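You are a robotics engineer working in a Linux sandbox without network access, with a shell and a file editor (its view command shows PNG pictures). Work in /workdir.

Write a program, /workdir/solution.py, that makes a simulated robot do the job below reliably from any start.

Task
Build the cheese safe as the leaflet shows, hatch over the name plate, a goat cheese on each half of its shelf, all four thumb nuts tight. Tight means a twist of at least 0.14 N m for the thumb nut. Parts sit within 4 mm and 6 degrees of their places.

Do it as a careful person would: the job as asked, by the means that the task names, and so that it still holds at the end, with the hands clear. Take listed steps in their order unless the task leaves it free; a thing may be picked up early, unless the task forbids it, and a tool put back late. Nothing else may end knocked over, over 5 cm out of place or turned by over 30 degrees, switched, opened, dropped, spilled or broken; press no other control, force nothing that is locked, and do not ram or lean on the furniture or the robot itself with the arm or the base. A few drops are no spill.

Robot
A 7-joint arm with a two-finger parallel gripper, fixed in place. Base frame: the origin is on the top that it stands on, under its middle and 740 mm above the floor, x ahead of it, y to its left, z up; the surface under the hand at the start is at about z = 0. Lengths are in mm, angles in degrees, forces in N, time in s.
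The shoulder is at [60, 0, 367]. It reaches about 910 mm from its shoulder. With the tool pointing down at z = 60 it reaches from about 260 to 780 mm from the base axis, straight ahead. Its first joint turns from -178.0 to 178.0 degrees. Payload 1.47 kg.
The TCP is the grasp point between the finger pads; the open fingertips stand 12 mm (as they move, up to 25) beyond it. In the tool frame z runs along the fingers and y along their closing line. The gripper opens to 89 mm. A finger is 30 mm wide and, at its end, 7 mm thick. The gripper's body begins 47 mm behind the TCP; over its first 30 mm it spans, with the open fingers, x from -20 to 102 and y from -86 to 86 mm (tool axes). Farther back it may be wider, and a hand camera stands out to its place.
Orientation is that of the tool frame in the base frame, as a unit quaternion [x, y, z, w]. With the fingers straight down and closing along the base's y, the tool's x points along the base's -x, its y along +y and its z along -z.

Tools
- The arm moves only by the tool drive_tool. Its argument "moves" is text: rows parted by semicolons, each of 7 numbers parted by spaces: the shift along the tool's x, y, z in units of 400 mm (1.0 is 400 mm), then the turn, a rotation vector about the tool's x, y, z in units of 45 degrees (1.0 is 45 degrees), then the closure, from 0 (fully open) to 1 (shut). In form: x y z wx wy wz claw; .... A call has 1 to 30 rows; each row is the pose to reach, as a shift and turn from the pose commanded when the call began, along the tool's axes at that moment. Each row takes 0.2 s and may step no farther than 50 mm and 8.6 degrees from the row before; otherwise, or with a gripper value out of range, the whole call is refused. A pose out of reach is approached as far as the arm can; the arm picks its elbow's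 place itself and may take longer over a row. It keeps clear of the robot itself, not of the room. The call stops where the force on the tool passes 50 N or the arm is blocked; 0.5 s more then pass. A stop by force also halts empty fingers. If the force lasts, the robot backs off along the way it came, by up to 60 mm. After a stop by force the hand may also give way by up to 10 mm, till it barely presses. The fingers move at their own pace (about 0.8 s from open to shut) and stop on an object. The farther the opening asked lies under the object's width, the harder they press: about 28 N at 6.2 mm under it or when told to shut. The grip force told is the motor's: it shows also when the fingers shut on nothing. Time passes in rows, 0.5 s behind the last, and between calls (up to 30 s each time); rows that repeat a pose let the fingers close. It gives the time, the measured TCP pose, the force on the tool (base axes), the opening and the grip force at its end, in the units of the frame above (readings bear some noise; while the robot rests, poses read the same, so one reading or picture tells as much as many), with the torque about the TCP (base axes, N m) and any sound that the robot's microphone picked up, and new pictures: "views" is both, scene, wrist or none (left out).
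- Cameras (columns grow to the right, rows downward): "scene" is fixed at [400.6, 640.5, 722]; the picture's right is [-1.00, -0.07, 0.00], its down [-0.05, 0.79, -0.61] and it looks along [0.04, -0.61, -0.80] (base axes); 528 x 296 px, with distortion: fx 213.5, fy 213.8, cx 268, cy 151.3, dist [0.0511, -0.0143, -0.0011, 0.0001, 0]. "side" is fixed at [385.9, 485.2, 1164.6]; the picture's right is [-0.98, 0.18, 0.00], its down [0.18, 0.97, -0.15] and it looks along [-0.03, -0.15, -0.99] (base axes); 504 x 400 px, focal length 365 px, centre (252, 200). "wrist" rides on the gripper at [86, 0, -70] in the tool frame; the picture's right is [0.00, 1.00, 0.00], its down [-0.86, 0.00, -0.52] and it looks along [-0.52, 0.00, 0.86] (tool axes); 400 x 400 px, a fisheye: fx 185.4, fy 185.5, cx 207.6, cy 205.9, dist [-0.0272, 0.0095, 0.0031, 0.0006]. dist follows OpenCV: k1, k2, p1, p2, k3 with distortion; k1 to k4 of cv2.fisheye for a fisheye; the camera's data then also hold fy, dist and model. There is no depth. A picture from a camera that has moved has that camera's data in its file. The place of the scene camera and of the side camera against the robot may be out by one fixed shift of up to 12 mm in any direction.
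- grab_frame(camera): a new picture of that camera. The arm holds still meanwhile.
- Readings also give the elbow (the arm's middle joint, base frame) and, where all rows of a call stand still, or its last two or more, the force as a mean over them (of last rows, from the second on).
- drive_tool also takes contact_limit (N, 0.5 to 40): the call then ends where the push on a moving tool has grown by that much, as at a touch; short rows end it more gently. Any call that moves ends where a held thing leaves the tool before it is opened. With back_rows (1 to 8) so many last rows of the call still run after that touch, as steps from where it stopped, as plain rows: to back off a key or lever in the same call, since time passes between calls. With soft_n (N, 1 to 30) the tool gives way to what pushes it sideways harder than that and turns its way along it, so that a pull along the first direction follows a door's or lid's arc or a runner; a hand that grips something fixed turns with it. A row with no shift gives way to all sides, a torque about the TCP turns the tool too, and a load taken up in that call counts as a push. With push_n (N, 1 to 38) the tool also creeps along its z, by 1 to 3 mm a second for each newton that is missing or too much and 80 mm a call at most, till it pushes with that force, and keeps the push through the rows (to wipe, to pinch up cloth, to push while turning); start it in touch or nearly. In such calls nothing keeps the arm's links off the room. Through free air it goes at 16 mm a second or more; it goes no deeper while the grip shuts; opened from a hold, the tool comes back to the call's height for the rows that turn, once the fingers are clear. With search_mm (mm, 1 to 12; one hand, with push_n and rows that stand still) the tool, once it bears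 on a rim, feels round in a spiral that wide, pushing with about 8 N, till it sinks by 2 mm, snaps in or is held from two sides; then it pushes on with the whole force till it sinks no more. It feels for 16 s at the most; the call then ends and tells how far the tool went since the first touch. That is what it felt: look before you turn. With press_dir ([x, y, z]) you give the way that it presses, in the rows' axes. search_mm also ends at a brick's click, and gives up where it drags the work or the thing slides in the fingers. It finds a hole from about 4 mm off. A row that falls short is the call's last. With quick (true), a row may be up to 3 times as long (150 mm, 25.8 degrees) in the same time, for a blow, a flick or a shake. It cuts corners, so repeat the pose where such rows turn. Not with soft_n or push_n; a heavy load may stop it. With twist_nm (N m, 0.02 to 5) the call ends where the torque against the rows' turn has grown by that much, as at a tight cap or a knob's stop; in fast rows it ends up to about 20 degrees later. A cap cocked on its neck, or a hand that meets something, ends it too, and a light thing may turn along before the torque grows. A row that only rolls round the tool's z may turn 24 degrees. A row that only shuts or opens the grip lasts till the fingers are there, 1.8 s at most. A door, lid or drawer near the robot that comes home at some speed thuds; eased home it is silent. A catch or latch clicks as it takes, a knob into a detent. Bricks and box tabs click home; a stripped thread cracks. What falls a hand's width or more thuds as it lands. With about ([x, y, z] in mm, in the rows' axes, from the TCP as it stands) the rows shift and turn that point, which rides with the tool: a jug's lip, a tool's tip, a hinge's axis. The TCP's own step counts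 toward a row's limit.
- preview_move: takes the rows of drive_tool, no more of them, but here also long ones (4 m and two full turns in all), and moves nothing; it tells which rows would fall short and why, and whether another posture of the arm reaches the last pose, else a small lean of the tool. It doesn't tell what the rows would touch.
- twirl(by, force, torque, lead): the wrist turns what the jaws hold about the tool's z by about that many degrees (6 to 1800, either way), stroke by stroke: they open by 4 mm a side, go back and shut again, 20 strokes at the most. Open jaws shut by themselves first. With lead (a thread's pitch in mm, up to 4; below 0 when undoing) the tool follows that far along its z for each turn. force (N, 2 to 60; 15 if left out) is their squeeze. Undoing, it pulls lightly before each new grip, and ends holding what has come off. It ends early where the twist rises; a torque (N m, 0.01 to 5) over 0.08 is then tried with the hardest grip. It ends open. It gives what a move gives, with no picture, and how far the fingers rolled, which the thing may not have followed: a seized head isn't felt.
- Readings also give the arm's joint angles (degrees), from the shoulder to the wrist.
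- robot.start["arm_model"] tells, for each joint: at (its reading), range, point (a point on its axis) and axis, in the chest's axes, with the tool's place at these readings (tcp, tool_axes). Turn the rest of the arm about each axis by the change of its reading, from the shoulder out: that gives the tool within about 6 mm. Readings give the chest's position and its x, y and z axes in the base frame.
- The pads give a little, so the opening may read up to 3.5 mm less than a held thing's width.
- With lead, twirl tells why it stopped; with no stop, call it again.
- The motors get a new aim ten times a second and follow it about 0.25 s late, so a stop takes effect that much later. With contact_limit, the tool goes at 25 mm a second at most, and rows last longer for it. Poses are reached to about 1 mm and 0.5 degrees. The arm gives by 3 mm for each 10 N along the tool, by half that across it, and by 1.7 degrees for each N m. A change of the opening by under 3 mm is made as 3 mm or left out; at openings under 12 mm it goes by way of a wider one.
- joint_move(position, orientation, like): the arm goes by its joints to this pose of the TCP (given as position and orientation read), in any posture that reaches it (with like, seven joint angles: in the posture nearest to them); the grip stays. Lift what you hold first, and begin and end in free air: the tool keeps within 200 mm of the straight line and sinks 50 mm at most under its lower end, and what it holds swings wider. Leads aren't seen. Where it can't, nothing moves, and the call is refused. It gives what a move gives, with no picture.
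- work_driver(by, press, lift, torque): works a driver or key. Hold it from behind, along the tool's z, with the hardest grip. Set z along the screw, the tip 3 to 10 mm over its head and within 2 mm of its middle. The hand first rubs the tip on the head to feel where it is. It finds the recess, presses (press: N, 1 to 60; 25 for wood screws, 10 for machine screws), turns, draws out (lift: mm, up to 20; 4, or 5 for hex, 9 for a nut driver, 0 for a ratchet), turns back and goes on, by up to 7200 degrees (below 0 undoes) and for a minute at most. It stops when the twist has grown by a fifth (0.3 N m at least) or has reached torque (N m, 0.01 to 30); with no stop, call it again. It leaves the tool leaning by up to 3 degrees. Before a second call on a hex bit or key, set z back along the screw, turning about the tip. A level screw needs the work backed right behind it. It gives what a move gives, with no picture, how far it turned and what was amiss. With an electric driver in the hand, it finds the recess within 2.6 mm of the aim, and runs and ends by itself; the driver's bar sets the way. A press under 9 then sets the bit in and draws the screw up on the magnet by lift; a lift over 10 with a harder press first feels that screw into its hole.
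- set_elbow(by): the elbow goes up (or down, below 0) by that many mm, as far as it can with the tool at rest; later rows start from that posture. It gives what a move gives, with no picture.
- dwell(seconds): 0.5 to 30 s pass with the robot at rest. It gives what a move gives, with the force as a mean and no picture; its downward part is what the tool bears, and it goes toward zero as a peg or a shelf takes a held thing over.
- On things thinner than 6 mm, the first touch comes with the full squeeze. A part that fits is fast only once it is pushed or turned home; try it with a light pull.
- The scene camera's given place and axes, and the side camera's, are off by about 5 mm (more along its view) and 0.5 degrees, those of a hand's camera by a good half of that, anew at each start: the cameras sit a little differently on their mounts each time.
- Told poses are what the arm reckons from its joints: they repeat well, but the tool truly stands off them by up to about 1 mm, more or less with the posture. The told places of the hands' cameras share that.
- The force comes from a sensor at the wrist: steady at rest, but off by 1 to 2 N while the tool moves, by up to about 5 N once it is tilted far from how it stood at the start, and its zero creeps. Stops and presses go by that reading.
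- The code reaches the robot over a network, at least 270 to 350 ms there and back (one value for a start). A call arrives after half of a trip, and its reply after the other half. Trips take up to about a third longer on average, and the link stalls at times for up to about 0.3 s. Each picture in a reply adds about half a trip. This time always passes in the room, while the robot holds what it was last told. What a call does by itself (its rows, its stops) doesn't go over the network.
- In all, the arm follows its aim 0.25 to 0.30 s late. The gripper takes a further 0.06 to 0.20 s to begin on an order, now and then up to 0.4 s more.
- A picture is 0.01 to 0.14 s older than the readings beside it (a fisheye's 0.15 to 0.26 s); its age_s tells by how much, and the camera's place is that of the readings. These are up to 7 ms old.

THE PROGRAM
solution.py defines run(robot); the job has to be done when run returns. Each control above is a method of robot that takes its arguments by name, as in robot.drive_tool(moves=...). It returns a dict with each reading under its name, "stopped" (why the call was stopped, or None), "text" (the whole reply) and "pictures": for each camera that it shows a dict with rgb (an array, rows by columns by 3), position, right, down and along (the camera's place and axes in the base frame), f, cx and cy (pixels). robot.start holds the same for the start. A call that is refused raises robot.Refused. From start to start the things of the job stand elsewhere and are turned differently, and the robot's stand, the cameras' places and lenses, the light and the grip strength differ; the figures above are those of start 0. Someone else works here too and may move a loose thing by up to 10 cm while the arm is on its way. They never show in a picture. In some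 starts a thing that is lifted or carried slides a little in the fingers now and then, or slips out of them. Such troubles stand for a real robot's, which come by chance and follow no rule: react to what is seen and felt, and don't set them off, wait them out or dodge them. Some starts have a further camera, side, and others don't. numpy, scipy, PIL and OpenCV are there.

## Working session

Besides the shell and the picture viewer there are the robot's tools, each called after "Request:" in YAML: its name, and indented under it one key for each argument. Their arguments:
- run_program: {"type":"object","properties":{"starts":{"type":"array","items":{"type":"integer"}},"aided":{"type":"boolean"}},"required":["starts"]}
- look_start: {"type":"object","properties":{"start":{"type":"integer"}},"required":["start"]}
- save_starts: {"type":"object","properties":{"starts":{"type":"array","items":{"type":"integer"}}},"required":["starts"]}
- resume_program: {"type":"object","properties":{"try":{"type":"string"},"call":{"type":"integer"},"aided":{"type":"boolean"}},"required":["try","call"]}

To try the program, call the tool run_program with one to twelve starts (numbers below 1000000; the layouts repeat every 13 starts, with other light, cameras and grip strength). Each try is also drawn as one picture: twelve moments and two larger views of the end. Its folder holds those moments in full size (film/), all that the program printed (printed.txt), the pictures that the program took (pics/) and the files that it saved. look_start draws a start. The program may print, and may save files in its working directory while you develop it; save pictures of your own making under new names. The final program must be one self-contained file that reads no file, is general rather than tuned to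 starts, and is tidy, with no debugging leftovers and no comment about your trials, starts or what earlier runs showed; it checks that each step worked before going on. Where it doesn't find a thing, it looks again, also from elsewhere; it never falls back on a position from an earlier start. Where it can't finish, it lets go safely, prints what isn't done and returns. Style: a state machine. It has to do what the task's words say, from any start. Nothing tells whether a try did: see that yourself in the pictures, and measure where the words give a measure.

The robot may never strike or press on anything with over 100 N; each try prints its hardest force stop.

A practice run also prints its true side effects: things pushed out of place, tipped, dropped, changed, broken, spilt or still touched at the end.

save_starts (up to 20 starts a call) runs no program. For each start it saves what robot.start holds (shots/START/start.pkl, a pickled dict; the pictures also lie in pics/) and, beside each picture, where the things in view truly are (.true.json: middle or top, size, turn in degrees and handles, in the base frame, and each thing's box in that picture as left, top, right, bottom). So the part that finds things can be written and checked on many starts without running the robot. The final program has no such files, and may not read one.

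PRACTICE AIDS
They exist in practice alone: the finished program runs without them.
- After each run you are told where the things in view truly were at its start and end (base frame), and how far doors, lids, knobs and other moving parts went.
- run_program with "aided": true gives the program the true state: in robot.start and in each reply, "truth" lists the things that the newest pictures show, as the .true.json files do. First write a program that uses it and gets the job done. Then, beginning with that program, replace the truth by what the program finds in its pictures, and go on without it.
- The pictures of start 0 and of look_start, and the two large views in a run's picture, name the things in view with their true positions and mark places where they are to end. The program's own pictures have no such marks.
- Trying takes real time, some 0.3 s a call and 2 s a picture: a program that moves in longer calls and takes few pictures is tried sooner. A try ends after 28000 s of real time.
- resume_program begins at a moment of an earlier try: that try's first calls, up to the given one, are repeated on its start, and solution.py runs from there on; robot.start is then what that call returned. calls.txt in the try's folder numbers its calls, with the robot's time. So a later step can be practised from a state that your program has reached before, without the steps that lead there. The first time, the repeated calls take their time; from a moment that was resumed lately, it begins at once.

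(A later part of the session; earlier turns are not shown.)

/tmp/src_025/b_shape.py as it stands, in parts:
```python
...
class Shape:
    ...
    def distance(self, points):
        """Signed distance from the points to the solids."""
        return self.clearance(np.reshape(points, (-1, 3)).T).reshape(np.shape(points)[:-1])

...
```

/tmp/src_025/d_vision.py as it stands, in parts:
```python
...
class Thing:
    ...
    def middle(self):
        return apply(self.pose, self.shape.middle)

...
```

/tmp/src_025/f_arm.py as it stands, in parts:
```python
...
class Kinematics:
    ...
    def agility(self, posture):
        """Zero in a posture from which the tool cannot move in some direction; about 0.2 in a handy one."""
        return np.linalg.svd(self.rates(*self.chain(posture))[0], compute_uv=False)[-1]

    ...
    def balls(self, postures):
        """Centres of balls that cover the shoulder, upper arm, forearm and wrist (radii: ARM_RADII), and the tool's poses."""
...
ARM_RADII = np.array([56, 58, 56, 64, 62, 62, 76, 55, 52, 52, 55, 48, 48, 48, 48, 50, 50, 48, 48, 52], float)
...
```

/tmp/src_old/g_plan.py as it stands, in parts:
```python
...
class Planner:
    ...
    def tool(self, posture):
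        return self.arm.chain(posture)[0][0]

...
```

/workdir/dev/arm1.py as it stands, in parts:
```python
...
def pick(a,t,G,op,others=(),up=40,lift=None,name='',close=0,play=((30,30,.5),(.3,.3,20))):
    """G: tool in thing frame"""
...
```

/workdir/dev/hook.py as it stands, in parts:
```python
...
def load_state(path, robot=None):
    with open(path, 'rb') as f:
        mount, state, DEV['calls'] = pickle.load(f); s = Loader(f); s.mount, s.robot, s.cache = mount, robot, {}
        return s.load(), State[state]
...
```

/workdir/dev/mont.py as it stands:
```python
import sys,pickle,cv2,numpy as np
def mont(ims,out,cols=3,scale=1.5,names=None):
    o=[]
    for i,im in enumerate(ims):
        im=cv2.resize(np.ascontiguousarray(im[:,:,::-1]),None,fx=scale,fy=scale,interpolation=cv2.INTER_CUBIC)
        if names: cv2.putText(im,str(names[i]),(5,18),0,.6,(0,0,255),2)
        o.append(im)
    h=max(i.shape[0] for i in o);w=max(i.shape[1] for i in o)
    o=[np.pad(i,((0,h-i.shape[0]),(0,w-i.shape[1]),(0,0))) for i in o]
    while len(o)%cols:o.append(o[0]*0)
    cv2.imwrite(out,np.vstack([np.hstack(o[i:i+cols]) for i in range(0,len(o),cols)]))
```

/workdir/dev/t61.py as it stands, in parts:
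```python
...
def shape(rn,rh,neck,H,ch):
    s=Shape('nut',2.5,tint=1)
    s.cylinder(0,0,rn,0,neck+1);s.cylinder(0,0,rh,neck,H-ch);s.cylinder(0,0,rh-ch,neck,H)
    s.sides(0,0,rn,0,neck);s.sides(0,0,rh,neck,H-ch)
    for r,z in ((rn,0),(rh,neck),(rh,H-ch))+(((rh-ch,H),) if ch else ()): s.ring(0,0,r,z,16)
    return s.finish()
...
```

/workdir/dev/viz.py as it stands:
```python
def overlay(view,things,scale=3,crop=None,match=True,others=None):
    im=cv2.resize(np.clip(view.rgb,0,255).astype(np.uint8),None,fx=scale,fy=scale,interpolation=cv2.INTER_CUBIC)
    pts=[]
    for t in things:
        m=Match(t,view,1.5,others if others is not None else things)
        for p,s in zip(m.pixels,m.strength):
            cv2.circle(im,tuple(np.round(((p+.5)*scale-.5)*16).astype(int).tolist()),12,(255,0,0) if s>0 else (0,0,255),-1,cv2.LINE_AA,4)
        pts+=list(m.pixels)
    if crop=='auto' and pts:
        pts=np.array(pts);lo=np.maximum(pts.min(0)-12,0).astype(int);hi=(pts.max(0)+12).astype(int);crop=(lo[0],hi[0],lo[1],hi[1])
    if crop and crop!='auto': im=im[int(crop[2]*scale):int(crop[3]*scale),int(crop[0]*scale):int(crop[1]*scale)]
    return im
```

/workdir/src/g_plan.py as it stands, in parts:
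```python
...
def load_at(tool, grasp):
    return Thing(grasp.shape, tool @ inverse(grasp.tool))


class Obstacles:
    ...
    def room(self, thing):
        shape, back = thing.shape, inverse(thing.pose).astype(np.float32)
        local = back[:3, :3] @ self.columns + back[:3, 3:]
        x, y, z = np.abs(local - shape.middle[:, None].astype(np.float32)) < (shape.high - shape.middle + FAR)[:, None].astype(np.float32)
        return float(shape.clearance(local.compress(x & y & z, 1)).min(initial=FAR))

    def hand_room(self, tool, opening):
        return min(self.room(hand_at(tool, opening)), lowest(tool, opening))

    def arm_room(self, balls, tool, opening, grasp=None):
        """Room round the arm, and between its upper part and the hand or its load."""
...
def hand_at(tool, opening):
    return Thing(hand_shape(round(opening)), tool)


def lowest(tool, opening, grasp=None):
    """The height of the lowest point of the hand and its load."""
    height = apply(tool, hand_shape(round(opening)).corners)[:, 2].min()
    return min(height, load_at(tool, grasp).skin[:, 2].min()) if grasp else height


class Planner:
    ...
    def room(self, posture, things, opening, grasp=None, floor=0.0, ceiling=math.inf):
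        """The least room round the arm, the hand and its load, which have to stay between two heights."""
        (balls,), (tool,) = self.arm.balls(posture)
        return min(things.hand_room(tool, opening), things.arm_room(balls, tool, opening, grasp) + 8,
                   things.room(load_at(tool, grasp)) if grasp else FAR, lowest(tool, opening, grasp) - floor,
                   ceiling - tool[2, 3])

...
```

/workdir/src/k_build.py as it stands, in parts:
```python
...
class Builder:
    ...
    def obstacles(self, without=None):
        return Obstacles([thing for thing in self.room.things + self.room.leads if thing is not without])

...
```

```bash
cd /workdir; cat src/f_arm.py src/g_plan.py
```

```text
# ---------------------------------------------------------------- the arm's kinematics and bulk

class Kinematics:
    """The arm's chain of joints. Postures are rows of seven angles."""

    def __init__(self, start):
        model, axes, origin = start['arm_model'], np.array(start['chest axes'], float), np.array(start['chest position'], float)
        self.zero = np.array(model['at'], float)
        self.low, self.high = np.array(model['range'], float).T
        self.low[3] = 21  # the elbow is straight at 23
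        self.points, self.axes = np.array(model['point']) @ axes + origin, unit(np.array(model['axis']) @ axes)
        self.tool = pose(Rotation.from_matrix((np.array(model['tool_axes']) @ axes).T).as_matrix(), np.array(model['tcp']) @ axes + origin)
        self.cross = np.cross(np.eye(3), self.axes[:, None])
        self.shoulder = self.points[1]
        self.shunned = []  # postures that the arm has failed to take up

    def chain(self, postures):
        """For each posture the tool's pose, and a point and the axis of each joint."""
        angles = np.radians(np.atleast_2d(postures) - self.zero)[:, :, None, None]
        turns = np.eye(3) + np.sin(angles) * self.cross + (1 - np.cos(angles)) * (self.cross @ self.cross)
        n = len(angles)
        R, t, points, axes = np.tile(np.eye(3), (n, 1, 1)), np.zeros((n, 3)), [], []
        for i in range(7):
            points.append(R @ self.points[i] + t)
            axes.append(R @ self.axes[i])
            R = R @ turns[:, i]
            t = points[-1] - R @ self.points[i]
        tools = np.tile(np.eye(4), (n, 1, 1))
        tools[:, :3, :3], tools[:, :3, 3] = R, t
        return tools @ self.tool, np.stack(points, 1), np.stack(axes, 1)

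    @staticmethod
    def rates(tools, points, axes):
        """How the tool shifts (in units of 300 mm) and turns with each joint."""
        return np.concatenate([np.cross(axes, tools[:, None, :3, 3] - points) / 300, axes], 2)

    def agility(self, posture):
        """Zero in a posture from which the tool cannot move in some direction; about 0.2 in a handy one."""
        return np.linalg.svd(self.rates(*self.chain(posture))[0], compute_uv=False)[-1]

    def solve(self, targets, seeds, rounds=32, tidy=True):
        """Postures that reach the targets, from the seeds on, and whether they do so well inside the joints' ranges."""
        q = np.array(np.atleast_2d(seeds), float)
        targets, swivel = np.broadcast_to(targets, (len(q), 4, 4)), q[:, 2].copy()
        for left in range(rounds, -1, -1):
            tools, points, axes = self.chain(q)
            error = np.c_[(targets - tools)[:, :3, 3] / 300,
                          Rotation.from_matrix(targets[:, :3, :3] @ tools[:, :3, :3].transpose(0, 2, 1)).as_rotvec()]
            if not left or (not tidy and np.abs(error).max() < 2e-4):
                break
            J = self.rates(tools, points, axes)
            back = J @ np.linalg.inv(J.transpose(0, 2, 1) @ J + 1e-4 * np.eye(6))
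            step = (back @ error[..., None])[..., 0]
            if tidy and left > 6:
                wish = np.radians(np.clip(self.low + 20 - q, 0, None) - np.clip(q - self.high + 20, 0, None))
                wish[:, 2] += 0.15 * np.radians(swivel - q[:, 2])
                step += wish - (back @ (wish[:, None] @ J).transpose(0, 2, 1))[..., 0]
            q = np.clip(q + np.degrees(step * np.minimum(1, 0.4 / (np.abs(step).max(1, keepdims=True) + 1e-9))), self.low, self.high)
        return q, (np.abs(error).max(1) < 2e-3) & (np.minimum(q - self.low, self.high - q).min(1) > 6)

    def postures(self, target):
        """Postures with the elbow up that reach the target, the plainest first."""
        wrist = target[:3, 3] - 240 * target[:3, 2] - self.shoulder
        seeds = [[bearing(wrist) - swivel / 2, 10, swivel, 100, roll, 70, spin]
                 for swivel in (0, -50, 50) for roll in (0, -80, 80) for spin in (-120, 0, 120)]
        if np.linalg.norm((target[:3, 3] - self.shoulder)[:2]) < 260:  # so near, the wrist may have to turn over
            seeds += [[bearing(wrist) - side * 25, -20, side * 20, 155, -side * 160, -45, spin] for side in (1, -1) for spin in (-120, 0, 120)]
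        options, good = self.solve(target, seeds)
        kept = []
        for option in sorted(options[good & (np.abs(options[:, 2]) < 80) & ((options[:, 3] < 166) | (options[:, 5] > 0))], key=self.strain):
            if all(np.abs(option - other).max() > 25 for other in kept + self.shunned) and not self.behind_pole(option):
                kept.append(option)
        return kept

    def behind_pole(self, posture):
        """Whether the arm reaches out on the far side of the pole, where it cannot swing to."""
        (balls,), (tool,) = self.balls(posture)
        pole = np.subtract(POLE, SHOULDER[:2])
        points = np.vstack([balls, tool[:3, 3]])[:, :2] - SHOULDER[:2]
        beyond = points[np.linalg.norm(points, axis=1) > np.linalg.norm(pole)]
        return len(beyond) > 0 and bearing(beyond[0]) > bearing(pole)

    def strain(self, q):
        """How awkward a posture is: twisted, near a joint's end or with the wrist straight."""
        room = np.minimum(q - self.low, self.high - q)
        return abs(q[2]) / 40 + abs(q[4]) / 120 + np.clip(1 - room / 25, 0, None).sum() + max(0, 1 - abs(q[5]) / 25)

    def balls(self, postures):
        """Centres of balls that cover the shoulder, upper arm, forearm and wrist (radii: ARM_RADII), and the tool's poses."""
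        tools, points, axes = self.chain(postures)
        shoulder, upper, elbow, wrist, flange = (points[:, i] for i in (1, 2, 3, 5, 6))
        centres = [shoulder + axes[:, 1] * aside for aside in (-48, 0, 48)]
        centres += [shoulder + (upper - shoulder) * share for share in (0.25, 0.5, 0.8)] + [elbow]
        centres += [wrist - axes[:, 4] * back for back in (290, 240, 190)]
        centres += [wrist - axes[:, 4] * back + axes[:, 5] * aside for back, aside in FOREARM]
        centres += [flange - axes[:, 6] * back for back in (20, 60, 100)]
        return np.stack(centres, 1), tools


SHOULDER, POLE, REACH = (60, 0, 367), (-100, 170), 880.0
FOREARM = ((140, 0), (95, 25), (95, -25), (50, 35), (50, -35), (0, 40), (0, -40))
ARM_RADII = np.array([56, 58, 56, 64, 62, 62, 76, 55, 52, 52, 55, 48, 48, 48, 48, 50, 50, 48, 48, 52], float)


@functools.cache
def hand_shape(opening):
    s, half, tip = Shape('hand', 9), opening / 2, fingertip(opening)
    s.box(-26, 27, -52, 52, -75, -47)
    s.box(-35, 35, -52, 52, -160, -75)
    s.box(-55, -30, -18, 18, -120, -85)
    s.box(35, 82, -8, 8, -125, -90)
    s.box(70, 113, -16, 16, -105, -60)
    for side in (1, -1):
        for inner, outer, back, front in ((half, half + 7.5, tip - 10, tip), (half, half + 14.5, tip - 44, tip - 8),
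                                          (half / 2, half + 21, -60, tip - 40), (20, 53 + 0.4 * opening, -80, -31 - 0.25 * opening)):
            s.box(-15.5, 15.5, side * inner, side * outer, back, front)
    s.finish()
    s.corners = np.array([corner for box in s.boxes for corner in itertools.product(*box.T)])
    return s


def stand_shape():
    """The robot's plate, foot and the pole behind it."""
    s = Shape('stand', 9)
    s.box(-135, 140, -130, 210, 70, 100)
    s.cylinder(60, 0, 66, 100, 125)
    s.cylinder(60, 0, 58, 100, 300)
    s.cylinder(*POLE, 46, 100, 115)
    s.cylinder(*POLE, 27, 100, 420)
    s.cylinder(*POLE, 34, 420, 1000)
    return s.finish()


STAND = Thing(stand_shape(), np.eye(4))


# ---------------------------------------------------------------- planning

FAR = 60.0         # room beyond this is not measured
LEAST_ROOM = 2.5   # round the hand on straight moves
ARM_ROOM = 12.0    # round the arm on straight moves
SWING_ROOM = 28.0  # round everything on swings
CRUISE = 205.0     # the height at which straight moves end and swings begin, where the arm can reach it
BACK_OFF = 40.0    # how far the open hand stands behind a grasp
SWEEP = np.array([750, 750, 500, 600, 350, 350, 150])  # the farthest that anything moves for a radian of each joint

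# the tool's pose in a thing's frame, the width that the jaws close on, their opening on the way there, and its drawbacks
Grasp = namedtuple('Grasp', 'shape tool width opening cost')
# tool poses from a grasp out into free air, the posture at the last of them, their drawbacks, and how cramped the end still is
Way = namedtuple('Way', 'tools posture cost cramped', defaults=[0])
# the ways to a thing's place with the open hand and with the thing
Access = namedtuple('Access', 'grasp place empty loaded cost')
# taking a thing and putting it down at a goal
Plan = namedtuple('Plan', 'pick put goal cost')


def load_at(tool, grasp):
    return Thing(grasp.shape, tool @ inverse(grasp.tool))


class Obstacles:
    """A cloud of points on the things that a move has to keep clear of."""

    def __init__(self, things):
        points = np.vstack([thing.skin for thing in (STAND, *things)])
        self.tree, self.columns = cKDTree(points), np.ascontiguousarray(points.T, np.float32)
        self.accesses = {}

    def room(self, thing):
        shape, back = thing.shape, inverse(thing.pose).astype(np.float32)
        local = back[:3, :3] @ self.columns + back[:3, 3:]
        x, y, z = np.abs(local - shape.middle[:, None].astype(np.float32)) < (shape.high - shape.middle + FAR)[:, None].astype(np.float32)
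        return float(shape.clearance(local.compress(x & y & z, 1)).min(initial=FAR))

    def hand_room(self, tool, opening):
        return min(self.room(hand_at(tool, opening)), lowest(tool, opening))

    def arm_room(self, balls, tool, opening, grasp=None):
        """Room round the arm, and between its upper part and the hand or its load."""
        room = (np.minimum(self.tree.query(balls[4:])[0], balls[4:, 2]) - ARM_RADII[4:]).min()
        upper, radii = balls[:7], ARM_RADII[:7]
        room = min(room, (np.linalg.norm(balls[-10:, None] - upper[:4], axis=2) - ARM_RADII[-10:, None] - radii[:4]).min())
        for part in [hand_at(tool, opening)] + ([load_at(tool, grasp)] if grasp else []):
            room = min(room, (part.distance(upper) - radii).min())
        return room


def hand_at(tool, opening):
    return Thing(hand_shape(round(opening)), tool)


def lowest(tool, opening, grasp=None):
    """The height of the lowest point of the hand and its load."""
    height = apply(tool, hand_shape(round(opening)).corners)[:, 2].min()
    return min(height, load_at(tool, grasp).skin[:, 2].min()) if grasp else height


class Planner:
    def __init__(self, kinematics):
        self.arm, self.random = kinematics, np.random.default_rng(0)

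    def access(self, grasp, place, things):
        """Plans taking a thing from a pose or putting it there; None if the hand or the arm has no room for that."""
        key = (grasp.opening, grasp.tool.tobytes(), place.tobytes())
        if key not in things.accesses:
            things.accesses[key] = self._access(grasp, place, things)
        return things.accesses[key]

    def _access(self, grasp, place, things):
        tool, thing = place @ grasp.tool, Thing(grasp.shape, place)
        if tool[2, 2] > 0.1 or things.hand_room(tool, grasp.opening) < LEAST_ROOM:
            return None
        backs = [[shift(*direction * BACK_OFF * i / 3) @ tool for i in range(4)]
                 for direction in (-tool[:3, 2], Z)[:1 + (tool[2, 2] > -0.95)]]
        backs = [back for back in backs if all(things.hand_room(T, grasp.opening) > LEAST_ROOM
                                               and hand_at(T, grasp.opening).distance(thing.skin).min() > 1.5 for T in back)]
        lift = backs and self._lift(tool, grasp, things)
        postures = (q for q in (self.arm.postures(tool) if lift else ())
                    if things.arm_room(self.arm.balls(q)[0][0], tool, grasp.opening) > ARM_ROOM)
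        for posture in itertools.islice(postures, 5):
            loaded = self.leave(posture, lift, things, grasp.width, grasp)
            for back in backs if loaded else ():
                empty = self.leave(posture, back, things, grasp.opening, left=thing)
                if empty:
                    return Access(grasp, place, empty, loaded, self.arm.strain(posture) + max(empty.cost, loaded.cost))
        return None

    @staticmethod
    def _lift(tool, grasp, things):
        """Tool poses straight up until the load is free of what it sits in; None if something is over it."""
        tools, allowed = [tool], min(things.room(load_at(tool, grasp)), 3) - 2
        while len(tools) < 12:
            tools.append(shift(z=20) @ tools[-1])
            room = things.room(load_at(tools[-1], grasp))
            if room < allowed or things.hand_room(tools[-1], grasp.width) < LEAST_ROOM:
                return None
            if room > 8:
                return tools
        return None

    def leave(self, posture, first, things, opening, grasp=None, left=None):
        """A way that begins with the given tool poses and goes on into free air, past the thing that was `left`."""
        outward, ways = unit((first[-1][:3, 3] - SHOULDER) * (1, 1, 0)), []
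        for detour, direction in enumerate((Z, Z + 0.6 * outward, Z - 0.6 * outward, -first[-1][:3, 2], Z + 1.5 * outward)):
            tools = first + [shift(*unit(direction) * 20 * i) @ first[-1] for i in range(1, 15)]
            postures, good = self.arm.solve(np.array(tools), np.tile(posture, (len(tools), 1)), 25, tidy=False)
            good[1:] &= np.abs(np.diff(postures, axis=0)).max(1) < 15
            tightest, arm_tightest, cramped = FAR, FAR, math.inf
            for i, (tool, balls) in enumerate(zip(tools, self.arm.balls(postures)[0])):
                room = things.hand_room(tool, opening)
                if i >= len(first) - 1:
                    room = min(room, things.room(load_at(tool, grasp)) if grasp else FAR,
                               hand_at(tool, opening).distance(left.skin).min() if left else FAR)
                tightest, arm_tightest = min(tightest, room), min(arm_tightest, things.arm_room(balls, tool, opening, grasp))
                if not good[i] or tightest < LEAST_ROOM or arm_tightest < ARM_ROOM:
                    break
                if i >= len(first) - 1 and room > 0.6 * SWING_ROOM:
                    cramped = max(0, CRUISE - lowest(tool, opening, grasp)) / 100 + max(0, SWING_ROOM + 4 - room) / 6
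                    cost = 0.3 * detour + cramped + 3 * max(0, 1 - tightest / 8) + 2 * max(0, 1 - arm_tightest / 35)
                    ways.append(Way(tools[:i + 1], postures[i], cost, cramped))
                    if not cramped:
                        break
            if cramped < 0.8 or i < len(first):
                break
        return min(ways, key=lambda way: way.cost + way.cramped, default=None)

    def room(self, posture, things, opening, grasp=None, floor=0.0, ceiling=math.inf):
        """The least room round the arm, the hand and its load, which have to stay between two heights."""
        (balls,), (tool,) = self.arm.balls(posture)
        return min(things.hand_room(tool, opening), things.arm_room(balls, tool, opening, grasp) + 8,
                   things.room(load_at(tool, grasp)) if grasp else FAR, lowest(tool, opening, grasp) - floor,
                   ceiling - tool[2, 3])

    def suits(self, posture, things, opening, grasp=None):
        """Whether a posture is an easy one to swing to and from."""
        return self.room(posture, things, opening, grasp) > SWING_ROOM - 4 and self.arm.agility(posture) > 0.04

    def swing(self, start, goal, things, opening, grasp=None):
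        """Postures from one to the other, between which the joints may turn evenly (two random trees that meet); or None."""
        heights = [lowest(tool, opening, grasp) for tool in self.arm.chain([start, goal])[0]]
        room = functools.partial(self.room, things=things, opening=opening, grasp=grasp,
                                 floor=max(min(heights) - 2 * SWING_ROOM, 0), ceiling=max(max(heights) + 250, 650))
        ends = [(q, room(q) - 3) for q in (start, goal)]

        def length(a, b):
            return np.abs(np.radians(b - a)) @ SWEEP + 1

        def advance(a, b):
            """The farthest posture on the way from a to b that is reached freely."""
            gone, last = 0, a
            while gone < length(a, b):
                q = a + (b - a) * gone / length(a, b)
                spare = room(q) - min(SWING_ROOM, *(free + 0.03 * length(q, end) for end, free in ends))
                spare = min(spare, 600 * self.arm.agility(q) - min(SWING_ROOM, *(0.07 * length(q, end) - 12 for end, _ in ends)))
                if spare < 0:
                    return last
                gone, last = gone + spare + 15, q
            return b

        def aim(own, other, attempt):
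            """Mostly on the way to the other tree and a little higher; later also near a branch, or with the arm stretched out."""
            spread = np.array([12, 10, 10, 12, 12, 15, 25]) * min(0.5 + attempt / 25, 3)
            q = own[0][0] + (other[0][0] - own[0][0]) * self.random.uniform() ** 2 + (0, -10, 0, 0, 0, 0, 0)
            if attempt > 30 and attempt % 3 == 1:
                q, spread = own[self.random.integers(len(own))][-1], spread / 3
            elif attempt > 30 and attempt % 3 == 2:
                q[[1, 3]], spread = (5, 105), spread / 2
            return np.clip(self.random.normal(q, spread), self.arm.low + 8, self.arm.high - 8) if attempt else start

        def grow(tree, toward):
            path = min(tree, key=lambda path: length(path[-1], toward))
            reached = advance(path[-1], toward)
            if reached is not path[-1]:
                tree.append(path + [reached])
            return path + [reached]

        trees = [[start]], [[goal]]
        for attempt in range(1200):
            order = -1 if attempt % 2 else 1
            own, other = trees[::order]
            out = grow(own, aim(own, other, attempt))
            back = grow(other, out[-1])
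            if back[-1] is out[-1]:
                path, short = (out + back[-2::-1])[::order], [start]
                while len(path) > 1:
                    path = path[next((i for i in range(len(path) - 1, 1, -1) if advance(path[0], path[i]) is path[i]), 1):]
                    short.append(path[0])
                return short
        return None

    def viewpoint(self, target, things, opening, posture, least_height, suits, grasp=None):
        """A posture near the given one in which the camera sees the target from close by, from a place that suits."""
        tiers = itertools.product((0, 20, -20, 40, -40, 60), (0, 50, 100, 170))
        for lean, farther in sorted(tiers, key=lambda tier: abs(tier[0]) * 2 + tier[1]):
            back = min(max(110, (least_height - target[2]) / math.cos(math.radians(lean))), 260) + farther
            tools = [downward(target, yaw, lean) @ shift(z=-back) for yaw in range(0, 360, 30)]
            tools = [tool for tool in tools if things.hand_room(tool, opening) > SWING_ROOM
                     and lowest(tool, opening, grasp) > least_height - 40 and suits(apply(tool, CAMERA[:3, 3]))]
            options = [q for tool in tools for q in self.arm.postures(tool)[:2]]
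            options.sort(key=lambda q: self.arm.strain(q) + np.abs(np.radians(q - posture)) @ SWEEP / 500)
            for option in options:
                if self.suits(option, things, opening, grasp):
                    return option
        return None

    def free_roll(self, posture, things, opening, sign):
        """How far the hand can roll that way about its own axis."""
        postures = posture + np.outer(sign * np.arange(5, 360, 5), np.eye(7)[6])
        free = (self.arm.low[6] + 7 < q[6] < self.arm.high[6] - 7 and things.hand_room(tool, opening) > 4
                and things.arm_room(balls, tool, opening) > ARM_ROOM for q, balls, tool in zip(postures, *self.arm.balls(postures)))
        return 5 * len(list(itertools.takewhile(bool, free)))

    def carry(self, thing, grasps, goals, things, patience, useful=lambda goal: True):
        """The best plan that takes the thing with one of the grasps and puts it at one of the useful goals."""
        best = None
        for grasp in sorted(grasps, key=lambda grasp: grasp.cost):
            if best and grasp.cost > best.cost - patience:
                break
            pick = (any(things.hand_room(goal.place @ grasp.tool, grasp.opening) > LEAST_ROOM for goal in goals)
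                    and self.access(grasp, thing.pose, things))
            for goal in goals if pick else ():
                if best and grasp.cost + pick.cost > best.cost - patience:
                    break
                put = self.access(grasp, goal.place, things)
                if put and (not best or grasp.cost + pick.cost + put.cost < best.cost) and useful(goal):
                    best = Plan(pick, put, goal, grasp.cost + pick.cost + put.cost)
        return best


# ---------------------------------------------------------------- grasps

def grasps_from_above(shape, spots, yaws, leans, width, opening, cost=lambda tool: 0.0):
    tools = [(downward(spot, yaw, lean), lean) for spot in spots for yaw in yaws for lean in leans]
    return [Grasp(shape, tool, width, opening, abs(lean) / 15 + cost(tool)) for tool, lean in tools]


def by_tips(x, z, yaw, lean, width):
    """The tool pose with the fingertips over (x, 0), their lowest corner at the height z."""
    return downward((x, 0, z + 15.5 * abs(math.sin(math.radians(lean)))), yaw, lean) @ shift(z=-fingertip(width))


@functools.cache
def fitting_grasps(shape):
    """The grasps with which a part can be put in its place."""
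    if shape is POST:
        return grasps_from_above(POST, [(0, 0, 135)], range(0, 360, 90), range(-50, 51, 10), 30, 48)
    if shape is NUT:
        return grasps_from_above(NUT, [(0, 0, 32)], range(0, 360, 30), [0], 19, 34)
    if shape is CHEESE:
        return [Grasp(CHEESE, by_tips(0, z, yaw, lean, 50), 50, opening, abs(lean) / 15 + z / 8 + (opening < 60))
                for z, opening in ((6, 64), (11, 58)) for yaw in range(0, 360, 30) for lean in (0, 12, -12, 25, -25)]
    if shape is SHELF:
        return grasps_from_above(SHELF, [(0, y, 38) for y in (-20, 0, 20)], (90, -90), range(-50, 51, 10), 12, 28,
                                 lambda tool: abs(tool[1, 3]) / 30)
    if shape is ROOF:
        return grasps_from_above(ROOF, [(0, 0, 40)], (0, 180), range(-40, 41, 10), 14, 32)
    half, top, grasps = shape.high[0], shape.high[2], []
    for x, up, lean in itertools.product(range(-21, int(0.55 * half), 7), (5, 10), range(-24, 31, 6)):
        cost = abs(lean) / 20 + abs(x) / 35 + (up - 5) / 6
        grasps += [Grasp(shape, mirror @ downward((x, 0, top + up), 0, lean), 8, 22, cost) for mirror in shape.mirrors]
    return grasps


def moving_grasps(thing):
    """The grasps with which a thing can be taken as it rests, to be put down elsewhere or in another attitude."""
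    shape, leans = thing.shape, (0, 20, -20, 35, -35, 45, -45, 55, -55, 70, -70)
    if shape is SHELF:
        return fitting_grasps(SHELF) + [Grasp(SHELF, flat(0, 0, yaw) @ by_tips(-lean / 12, SHELF_PLATE + 2.5, 0, lean, 80), 80, 89, 1 + abs(lean) / 15)
                                        for yaw in (0, 180) for lean in range(-44, 45, 4)]
    if shape in (LONG_SCREEN, SHORT_SCREEN):
        half, top = shape.high[0], shape.high[2]
        return fitting_grasps(shape) + [
            Grasp(shape, downward((side * (half + out), 0, top - 4), yaw, side * lean * (1 if yaw else -1)), 8, 20, abs(lean - 42) / 20)
            for side in (1, -1) for yaw in (0, 180) for lean, out in ((30, 5), (37, -1), (45, -4), (55, -4), (65, -4))]
    if shape not in (POST, NUT):
        return fitting_grasps(shape)
    if shape is POST and upright(thing):
        return grasps_from_above(POST, [(0, 0, 130)], range(0, 360, 90), leans, 30, 48)
    width = 2 * shape.high[0]
    if upright(thing):
        frame, spots = flat(*thing.middle[:2], 0, thing.middle[2]), [(0, 0, yaw, width, 16) for yaw in range(0, 360, 30)]
    else:
        axis = thing.pose[:3, 2]
        if shape is POST:
            up = max((side * thing.pose[:3, i] for side in (1, -1) for i in (0, 1)), key=lambda normal: normal[2])
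            frame = pose(np.c_[axis, np.cross(up, axis), up], thing.middle)
            spots = [(x, z, yaw, width, spare) for x in (-50, -25, 0, 25, 50) for yaw in (0, 180) for z, spare in ((-10, 16), (-10, 7), (10.8, 12))]
        else:
            frame = flat(*thing.middle[:2], bearing(axis), max(thing.middle[2], NUT_RADIUS))
            spots = [(x, -6.8, yaw, width, 14) for x in (-1, 2) for yaw in (0, 180)] + [(0, -6.8, yaw, NUT_HEIGHT, 14) for yaw in (90, -90)]
    grasps = []
    for (x, z, yaw, across, spare), lean in itertools.product(spots, leans):
        tool = inverse(thing.pose) @ frame @ by_tips(x, z, yaw, lean, across)
        if z <= 0 or not lean:
            grasps.append(Grasp(shape, tool, across, across + spare, abs(lean) / 60 + (across > width) + (spare < 10) + 3 * (z > 0)))
    return grasps


def cornered_grasps(thing):
    """Further grasps of a lying nut, for where there is little room: the jaws turn it square as they shut."""
    if thing.shape is not NUT or upright(thing):
        return []
    frame = inverse(thing.pose) @ flat(*thing.middle[:2], bearing(thing.pose[:3, 2]), max(thing.middle[2], NUT_RADIUS))
    return [Grasp(NUT, frame @ by_tips(0, -6.8, yaw + askew, lean, across), across, across + 14, abs(askew) / 10)
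            for yaw, across in ((0, 19), (90, NUT_HEIGHT), (180, 19), (270, NUT_HEIGHT))
            for askew in (0, 7, -7, 14, -14) for lean in range(-40, 41, 5)]
```

```bash
cd /workdir; ls -l --time-style=full-iso runs/029_start79/trace.txt runs/029_start81/trace.txt runs/029_start79/tag_* runs/029_start81/tag_*; ls runs/029_start79/st | sort -n | tail -50 | head -14 | tr '\n' ' '; cat dev/common.py; cat dev/dry.py
```

```text
-rw-r--r-- 1 agent agent     0 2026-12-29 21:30:41.871960054 +0000 runs/029_start79/tag_x1798579841874179911_17559
-rw-r--r-- 1 agent agent 11346 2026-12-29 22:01:13.836206181 +0000 runs/029_start79/trace.txt
-rw-r--r-- 1 agent agent     0 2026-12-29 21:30:41.267960029 +0000 runs/029_start81/tag_x1798579841269741848_17551
-rw-r--r-- 1 agent agent 25895 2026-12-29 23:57:47.015105789 +0000 runs/029_start81/trace.txt
369_CHOOSE.pkl 369_SURVEY.pkl 430_INSPECT.pkl 442_CHOOSE.pkl 442_INSPECT.pkl 442_LOCATE.pkl 450_GRASP.pkl 465_CARRY.pkl 465_RECOVER.pkl 466_CARRY.pkl 466_RECOVER.pkl 467_CARRY.pkl 467_RECOVER.pkl 468_CARRY.pkl import sys,pickle,glob,json,time; sys.path.insert(0,'/workdir/dev')
from mont import mont
import os
for f in sorted(glob.glob('/workdir/src/*.py'))+['/workdir/dev/viz.py','/workdir/dev/hook.py']: exec(compile(open(f).read(),f,'exec'))
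np.set_printoptions(precision=2,suppress=True,linewidth=160)
def survey(n):
    f=glob.glob(f'/workdir/runs/00[67]_start{n}/log.pkl')[0]; L=[l for l in pickle.load(open(f,'rb')) if l['name'][0]=='s']
    mount=np.eye(4); T={}
    for l in L:
        for t in l['truth']: T[(t['name'],tuple(t['centre']))]=t
    return [View(l['cam'],l['opening'],mount) for l in L],list(T.values())
def state(run,call):
    fs=sorted(glob.glob('/workdir/runs/%s/st/*.pkl'%run),key=lambda f:(int(os.path.basename(f).split('_')[0]),os.path.getmtime(f)))
    return load_state([f for f in fs if int(os.path.basename(f).split('_')[0])<=call][-1])[0]
def pic(run,call,mount):
    tag=glob.glob('/workdir/runs/%s/tag_*'%run)[0].split('tag_')[1];op=pickle.load(open('/workdir/runs/%s/log.pkl'%run,'rb'))[1]
    call=min(picture_index(tag),key=lambda k:abs(k-call));return View(find_picture((tag,call)),op[call],mount)

def why(pl,g,place,K,O=None):
    O=O or Obstacles(K);tool=place@g.tool;th=Thing(g.shape,place)
    if tool[2,2]>.1: return 'up'
    def blame(T,op):
        if lowest(T,op)<LEAST_ROOM: return 'table'
        return min(K+[STAND],key=lambda k:hand_at(T,op).distance(k.skin).min()).shape.name[:5]
    if O.hand_room(tool,g.opening)<LEAST_ROOM: return blame(tool,g.opening)
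    if hand_at(tool,g.opening).distance(th.skin).min()<1.5: return 'self'
    backs=[[shift(*d*BACK_OFF*i/3)@tool for i in range(4)] for d in (-tool[:3,2],Z)]
    backs=[b for b in backs if all(O.hand_room(T,g.opening)>LEAST_ROOM and hand_at(T,g.opening).distance(th.skin).min()>1.5 for T in b)]
    if not backs: return 'back'
    lift=pl._lift(tool,g,O)
    if not lift: return 'lift'
    P=pl.arm.postures(tool)
    if not P: return 'ik'
    o='arm'
    for q in P:
        if O.arm_room(pl.arm.balls(q)[0][0],tool,g.opening)<ARM_ROOM: continue
        if not pl.leave(q,lift,O,g.width,g): o='loaded';continue
        if not any(pl.leave(q,b,O,g.opening,left=th) for b in backs): o='empty';continue
        return 'ok'
    return o
def plan_view(K,c,half=260,px=520,extra=()):
    im=np.full((px,px,3),255,np.uint8);s=px/2/half
    P=np.vstack([k.skin for k in K+[STAND]]);P=P[np.argsort(P[:,2])]
    col=cv2.applyColorMap(np.clip(P[:,2]*1.3,0,255).astype(np.uint8)[:,None],cv2.COLORMAP_JET)[:,0,::-1]
    def uv(p): return (int((p[0]-c[0])*s+px/2),int(px/2-(p[1]-c[1])*s))
    for p,k in zip(P,col): cv2.circle(im,uv(p),1,k.tolist(),-1)
    for E in extra:
        for p in E: cv2.circle(im,uv(p),1,(0,0,0),-1)
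    return im
def first(run,name,k=0):
    fs=sorted(glob.glob('/workdir/runs/%s/st/*_%s.pkl'%(run,name)),key=lambda f:int(os.path.basename(f).split('_')[0]))
    return load_state(fs[k])[0]
# dry run of the planning: perfect vision, perfect joints
exec(open('/workdir/dev/common.py').read())
class FakeView:
    def __init__(s,T): s.tool=T; s.eye=apply(T,CAMERA[:3,3])
LOG=[]
def note(*a):
    if a[0]=='plan': LOG.append(a); os.environ.get('V') and print(*map(fmt,a),round(B.obstacles(B.thing).hand_room(B.plan.put.loaded.tools[0],B.plan.put.grasp.opening),1))
    if a[0]=='shun': print(*map(fmt,a))
    if a[0]=='centre': LOG.append((0,'cent',1,'cost %d'%a[1]))
def _attempt(s,*targets,step=25,**o):
    for T in targets:
        n=int(apart(s.tool,T)[0]/20+apart(s.tool,T)[1]/5)+1;A=s.tool
        for i in range(n):
            q,ok=s.kinematics.solve(blend(A,T,(i+1)/n),s.posture,15,False)
            if apart(s.kinematics.chain(q)[0][0],blend(A,T,(i+1)/n))[0]>2: s.stopped=None;return False
            s.posture=q[0];s.tool=blend(A,T,(i+1)/n)
    return True
def _swing(s,P): s.posture=np.array(P[-1]);s.tool=s.kinematics.chain(s.posture)[0][0];s.stopped=None;return True
def _grip(s,o): s.asked=o;s.opening=max(o,B.plan.pick.grasp.width if B.plan and o<B.plan.pick.grasp.width else 0);s.squeeze=3 if s.opening>o else 0
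Arm.attempt,Arm.swing,Arm.grip,Arm.look=_attempt,_swing,_grip,lambda s:FakeView(s.tool)
fit=settle=support=lambda *a,**k:0.8
Room.refind=Room.in_place=lambda *a:True
Builder.measure_load=lambda s,v:Thing(s.thing.shape,v.tool@s.held)
Builder.tighten=lambda s:State.RELEASE
gauge_panel=lambda f,*a:f.held
Arm.feel=lambda s:None
turned_to_grooves=lambda p,*a:p.pose
Builder.sighted=False
Builder.grip_gently=lambda s:s.arm.grip(0)
def start_nut(f,a,b): LOG.append((0,'roll',1,'cost %d'%(a+b)));f.go(LEVEL);return True
def seat(f,shape,goal): f.go(LEVEL);return True
class Wood:
    def __init__(s,o,st,m): s.origin,s.step,s.m=o,st,m.astype(np.float32)
    def colours(s,*a): return s.m
    colour_at=Maps.colour_at
def world(n):
    global B
    B=load_state('/workdir/dev/w/%d_s.pkl'%n)[0];B.room.maps=Wood(*pickle.load(open('/workdir/dev/w/%d.pkl'%n,'rb')));B.steps=leaflet_steps();B.arm.kinematics.shunned=[];B.planner=Planner(B.planner.arm);B.room.covers=[Thing(t.shape,t.pose) for t in B.room.things if t.shape in (ROOF,SHELF)];return B
def dry(n,seed=0,flip=False):
    b=world(n);rng=np.random.default_rng(seed);LOG.clear();t0=time.process_time()
    if flip: b.room.one(BASE).pose=b.room.one(BASE).pose@turn(Z,180)
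    for t in b.room.all(NUT) if seed else (): t.pose=about(t.middle,turn(Z,rng.uniform(0,360)))@t.pose
    def checkpoint(b,st):
        if st in (State.RETIRE,State.SURVEY): raise SystemExit
    globals()['checkpoint']=checkpoint
    try: b.run(State.CHOOSE)
    except SystemExit: pass
    print(n,'cpu %.0f'%(time.process_time()-t0),' '.join(('%s'%a[1].split()[0][:4] if a[2] else '>'+a[1][:4])+a[3][5:] for a in LOG),'LEFT',[j.name for j in b.open_jobs],flush=True)
    if b.open_jobs:
        m,b.room.maps,b.views=b.room.maps,None,[];save_state(b,State.CHOOSE,'/workdir/dev/w/%d_f.pkl'%n);b.room.maps=m
def failed(n):
    global B
    B=load_state('/workdir/dev/w/%d_f.pkl'%n)[0];B.room.maps=Wood(*pickle.load(open('/workdir/dev/w/%d.pkl'%n,'rb')));return B
if __name__=='__main__' and sys.argv[0].endswith('dry.py'):
    for a in sys.argv[1:]: dry(*map(int,a.split(',')))
```

View /workdir/runs/029_start79/film.png

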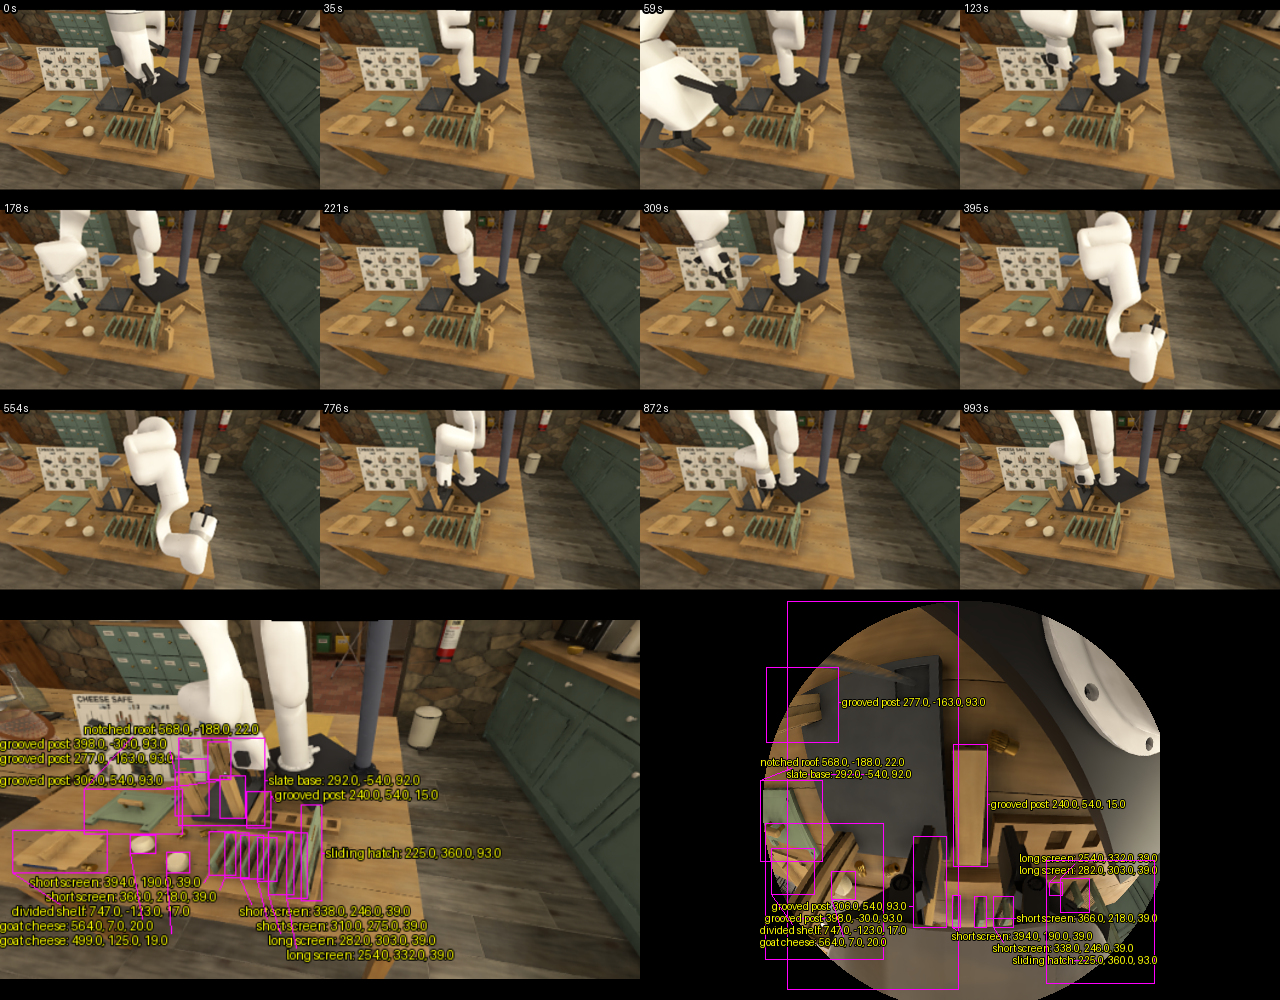

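```bash
cd /workdir
cat > dev/t84.py <<'E'
exec(open('/workdir/dev/common.py').read())
b=load_state('/workdir/runs/029_start79/st/465_CARRY.pkl')[0]
O=b.obstacles();pl=b.planner;q=b.arm.posture;g=b.load
print(q, b.plan.pick.loaded.cramped, len(b.plan.pick.loaded.tools), b.plan.pick.loaded.tools[-1][:3,3], b.arm.tool[:3,3])
(balls,),(tool,)=pl.arm.balls(q)
print('hand',O.hand_room(tool,30),'arm',O.arm_room(balls,tool,30,g),'load',O.room(load_at(tool,g)),'low',lowest(tool,30,g),'agil',pl.arm.agility(q))
print(load_at(tool,g).pose)
for t in b.room.things: print(t.shape.name,t.middle.round(), round(load_at(tool,g).distance(t.skin).min(),1), round(hand_at(tool,30).distance(t.skin).min(),1))
print((np.minimum(O.tree.query(balls[4:])[0], balls[4:, 2]) - ARM_RADII[4:]).round())
for j in range(7):
    for d in (-4,4):
        p=q.copy();p[j]+=d;print(j,d,round(pl.room(p,O,30,g),1),round(pl.arm.agility(p),3),end=' | ')
    print()
E
OMP_NUM_THREADS=1 python dev/t84.py; grep -v '^[A-Z]* call' runs/029_start81/trace.txt | cut -c1-150 | grep -E 'plan|nut at|pull|twirl|centre|shun|refused|astray|^[a-z]' | tail -75
```

```text
[ -7.9   7.   27.9 160.5 163.9 -13.8 -11.8] 3.8663764377867587 3 [222.79  35.73  90.1 ] [222.99  35.94  90.23]
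hand 18.58013916015625 arm 49.50055672020599 load 19.1759033203125 low 40.548232573938435 agil 0.09396686697754239
[[  0.73   0.     0.68 190.39]
 [ -0.68  -0.01   0.73   1.15]
 [  0.01  -1.    -0.    56.22]
 [  0.     0.     0.     1.  ]]
base [291. -55.  94.] 19.4 32.2
roof [ 567. -189.   21.] 280.4 260.7
shelf [ 747. -123.   16.] 397.9 399.5
rack [309. 274.  14.] 41.1 126.7
short screen [394. 189.  39.] 80.5 160.3
short screen [365. 217.  39.] 81.9 161.3
short screen [337. 246.  39.] 93.2 166.9
short screen [309. 274.  39.] 117.8 175.1
long screen [281. 303.  39.] 135.9 168.0
long screen [253. 331.  39.] 173.4 189.9
hatch [225. 359.  93.] 211.8 206.4
tray [159. 186.  10.] 23.3 51.1
leaflet [ 422. -462.   93.] 252.3 243.6
board [572.  61.   4.] 197.4 254.1
cheese [499. 124.  20.] 176.7 241.8
cheese [564.   6.  21.] 254.5 277.0
nut [413.  56.  10.] 108.6 157.1
nut [469.  18.  10.] 176.5 208.1
nut [684.  -1.   9.] 382.0 405.7
nut [165.  21.  10.] 25.5 58.0
post [397. -30.  92.] 143.2 101.9
post [306.  53.  92.] 19.2 18.6
post [ 276. -163.   92.] 152.2 124.2
[152. 160. 181. 260. 246. 209. 173. 163. 152. 152. 135. 104. 120.  60.  60.  63.]
0 -4 3.5 0.094 | 0 4 9.0 0.094 | 
1 -4 1.3 0.074 | 1 4 7.1 0.12 | 
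2 -4 2.0 0.097 | 2 4 7.9 0.091 | 
3 -4 -3.1 0.089 | 3 4 2.6 0.099 | 
4 -4 13.3 0.091 | 4 4 12.2 0.097 | 
5 -4 18.8 0.122 | 5 4 6.8 0.069 | 
6 -4 15.7 0.094 | 6 4 13.2 0.094 | 
  [172] plan post front left post cost 1.5 (0 0 135 0 180 0) (338 69 20)
  [222] plan post back right post cost 2.6 (0 0 135 0 180 0) (294 -146 20)
insert: stopped in row 5: the force on the tool changed by as much as was asked; the commanded pose now lies on the row's line, as far along as the to
  [295] plan post None cost 2.5 (-17.67 0 55.64 147.45 -0 103.24) (-20 440 0)
  [330] plan post front right post cost 5.3 (0 0 135 -0 -160 -0) (209 -56 20)
  [382] plan short screen lower left screen cost 2.5 (-14 0 76 0 180 0) (381 23 25)
  [501] plan short screen lower right screen cost 6.6 (-21 0 76 -0 -168 -0) (251 -101 26)
  [630] plan long screen lower back screen cost 3.1 (-42 0 76 0 180 0) (359 -84 26)
  [746] plan shelf shelf cost 1.2 (0 0 38 122.05 122.05 -10.68) (316 -39 91)
grasp: the shelf is not where it was
  [771] plan shelf None cost 4.3 (10.36 0 31.02 173.03 -0 -49.61) (740 -80 0)
  [800] plan shelf shelf cost 0.7 (0 0 38 127.28 -127.28 -0) (316 -39 92)
  [870] plan cheese right cheese cost 3.5 (4.41 0 29.97 179.01 -0 -18.82) (284 -69 100)
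  [915] plan cheese left cheese cost 2.6 (-0 0 27.21 173.87 46.59 0) (349 -8 99)
  [965] plan short screen upper left screen cost 0.3 (0 0 71 0 180 0) (382 24 99)
  [1077] plan short screen upper right screen cost 1.5 (0 0 71 0 156 0) (252 -101 99)
  [1197] plan long screen None cost 2.6 (74.6 0 62 166.3 -0 -68.88) (-20 400 0)
  [1258] plan long screen upper back screen cost 1.3 (0 0 71 180 0 0) (359 -83 99)
  [1375] plan roof roof cost 0.5 (0 0 40 0 180 0) (317 -39 166)
  [1441] plan nut None cost 5.0 (-19.91 -0 36.15 -0 145.16 0) (0 440 0)
  [1484] plan nut back left nut cost 1.3 (0 0 32 180 0 0) (425 -22 175)
  [1490] centre 265
  [1509] pull 3.7 -0.05
  [1539] nut at True 4.71 (1.45 -2.49 5.71) (0 0) (-0.67 -0.31) 300 35
  [1548] pull 1 -1.89
  [1551] twirl 890 (-12.2 -8.9 8.7 148 2.2 40.8 156.4) (0.7 -0.3 -1.5 0.05 0.11 0) 1.55
  [1553] twirl 900 (-14.4 -8.2 10.9 147.9 2.6 40.3 156.5) (0.8 -0.3 -1 0.06 0.13 -0.01) 2.28
  [1555] stopped twirl the twist at the wrist rose to the torque asked for
  [1555] twirl 44 (0.2 -8.1 -3.8 148 -0.5 40.1 -26.1) (0.9 -0.4 -1.2 0.08 0.13 0) -0.02
  [1557] stopped twirl the twist at the wrist rose to the torque asked for
  [1557] twirl 1 (-0.3 -8.1 -3.3 148 -0.6 40 -19.5) (0.8 -0.5 -1.3 0.08 0.12 0) -0.04
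  [1566] plan nut None cost 4.5 (-19.98 -0 36.09 -0.01 144.97 0) (520 -140 0)
  [1607] plan nut front left nut cost 1.0 (0 0 32 46.59 -173.87 -0) (339 68 175)
  [1614] centre 295
  [1633] pull 3.7 -0
  [1659] nut at True 8.69 (1.1 -1.2 2.96) (0 0) (0.01 -0.03) 15 315
  [1669] pull 1.9 -4.12
  [1672] twirl 880 (-11.4 -28.2 27.1 162.2 18.5 44.4 131.9) (1 -0.6 -2 0.1 0.14 0) 2.27
  [1674] twirl 930 (-11.5 -28.2 27.8 162.8 18.6 43.1 162.7) (0.8 0 -2.2 0.01 0.12 0) 3.12
  [1676] stopped twirl the twist at the wrist rose to the torque asked for
  [1676] twirl 242 (31.7 -26.2 -20 162.7 -13.2 42.6 -84.8) (1 -0.2 -2 0.03 0.14 0) 1.34
  [1678] stopped twirl the twist at the wrist rose to the torque asked for
  [1678] twirl 1 (31.7 -26.2 -19.8 162.5 -13.1 42.9 -85.2) (1.1 -0.1 -2 0.03 0.15 0) -0.13
  [1688] plan nut None cost 4.7 (-19.92 -0 36.14 -0.01 145.13 0) (520 -140 0)
  [1733] plan nut back right nut cost 2.2 (0 0 32 127.28 127.28 0) (295 -146 175)
  [1739] centre 275
  [1757] pull 3.7 0.16
  [1784] nut at True 7.37 (1.14 -1 3.58) (0 0) (0.46 0.15) 5 325
  [1793] pull 1 -1.92
  [1796] twirl 940 (-70.2 -36.5 42.1 163.5 32.3 49.1 175.2) (1.4 -0.8 -2.3 0.13 0.2 0.01) 4.66
  [1798] twirl 900 (-72 -37.6 44.8 163.6 33.8 49.5 175.2) (1.4 -0.7 -2.2 0.08 0.21 0.01) 3.45
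  [1800] stopped twirl the twist at the wrist rose to the torque asked for
  [1800] twirl 1 (-39.3 -29.3 8.8 165.4 5.6 42.7 23.9) (1.2 -1 -2.4 0.14 0.17 0) 0.43
  [1802] twirl 180 (-37.7 -29.1 7 165.5 4.2 42.5 26.8) (1.2 -0.9 -2 0.13 0.18 0.02) 0.53
  [1804] stopped twirl the twist at the wrist rose to the torque asked for
  [1804] twirl 7 (-39.4 -29.1 9.1 165.4 5.4 42.6 36.7) (1.2 -1 -2 0.14 0.18 -0.01) 0.23
  [1813] plan nut None cost 5.1 (-22.23 0 30.02 159.57 -0 83.3) (460 180 0)
  [1854] plan nut front right nut cost 4.7 (0 0 32 46.59 173.87 0) (209 -56 175)
  [1860] centre 290
  [1870] refused (26 -48 -14 153 88 14 22) (17 -39 -16 153 128 -21 93)
  [1881] pull 3.7 -0.18
  [1909] nut at True 6.18 (1.76 -1.1 3.5) (0 0) (0.4 -0.07) 115 0
  [1927] pull 1 -2.8
  [1930] twirl 480 (-10 -19.6 -7.9 158.1 175.8 -41.6 153.2) (0.8 -1.4 -1.7 0.2 0.11 0) 3.2
  [1932] stopped twirl the arm has no room for the strokes
  [1932] twirl 63 (-10.7 -20.2 -8.5 158.3 176.4 -42 174.3) (2.9 3.3 -0.9 0.31 0.12 0.01) 0.27
  [1934] twirl 401 (-6.7 -19.4 -10.8 158 174.9 -41.4 150.8) (1 -1.5 -1.9 0.22 0.14 0) 2.8
  [1936] twirl 360 (-7.4 -19.9 -11 158.4 175.2 -41.2 149.7) (1 -2.1 -1.8 0.3 0.14 0) 2.19
  [1938] twirl 360 (-7.2 -20.8 -10.8 159.1 174.7 -40.5 150.3) (0.8 -1.7 -1.7 0.25 0.11 0.01) 2.2
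  [1940] stopped twirl the twist at the wrist rose to the torque asked for
  [1940] twirl 182 (4.3 -21.4 -18.7 158.9 169.8 -41.5 104.1) (1 -1.8 -1.6 0.27 0.13 0) 0.09
  [1942] stopped twirl the twist at the wrist rose to the torque asked for
  [1942] twirl 1 (3.3 -21 -18.1 158.7 170.4 -41.5 106) (0.9 -1.6 -1.6 0.22 0.12 0.01) -0.32
  [1953] plan hatch hatch cost 1.8 (-7 0 184 180 0 0) (275 6 24)
the cheese safe is built
```

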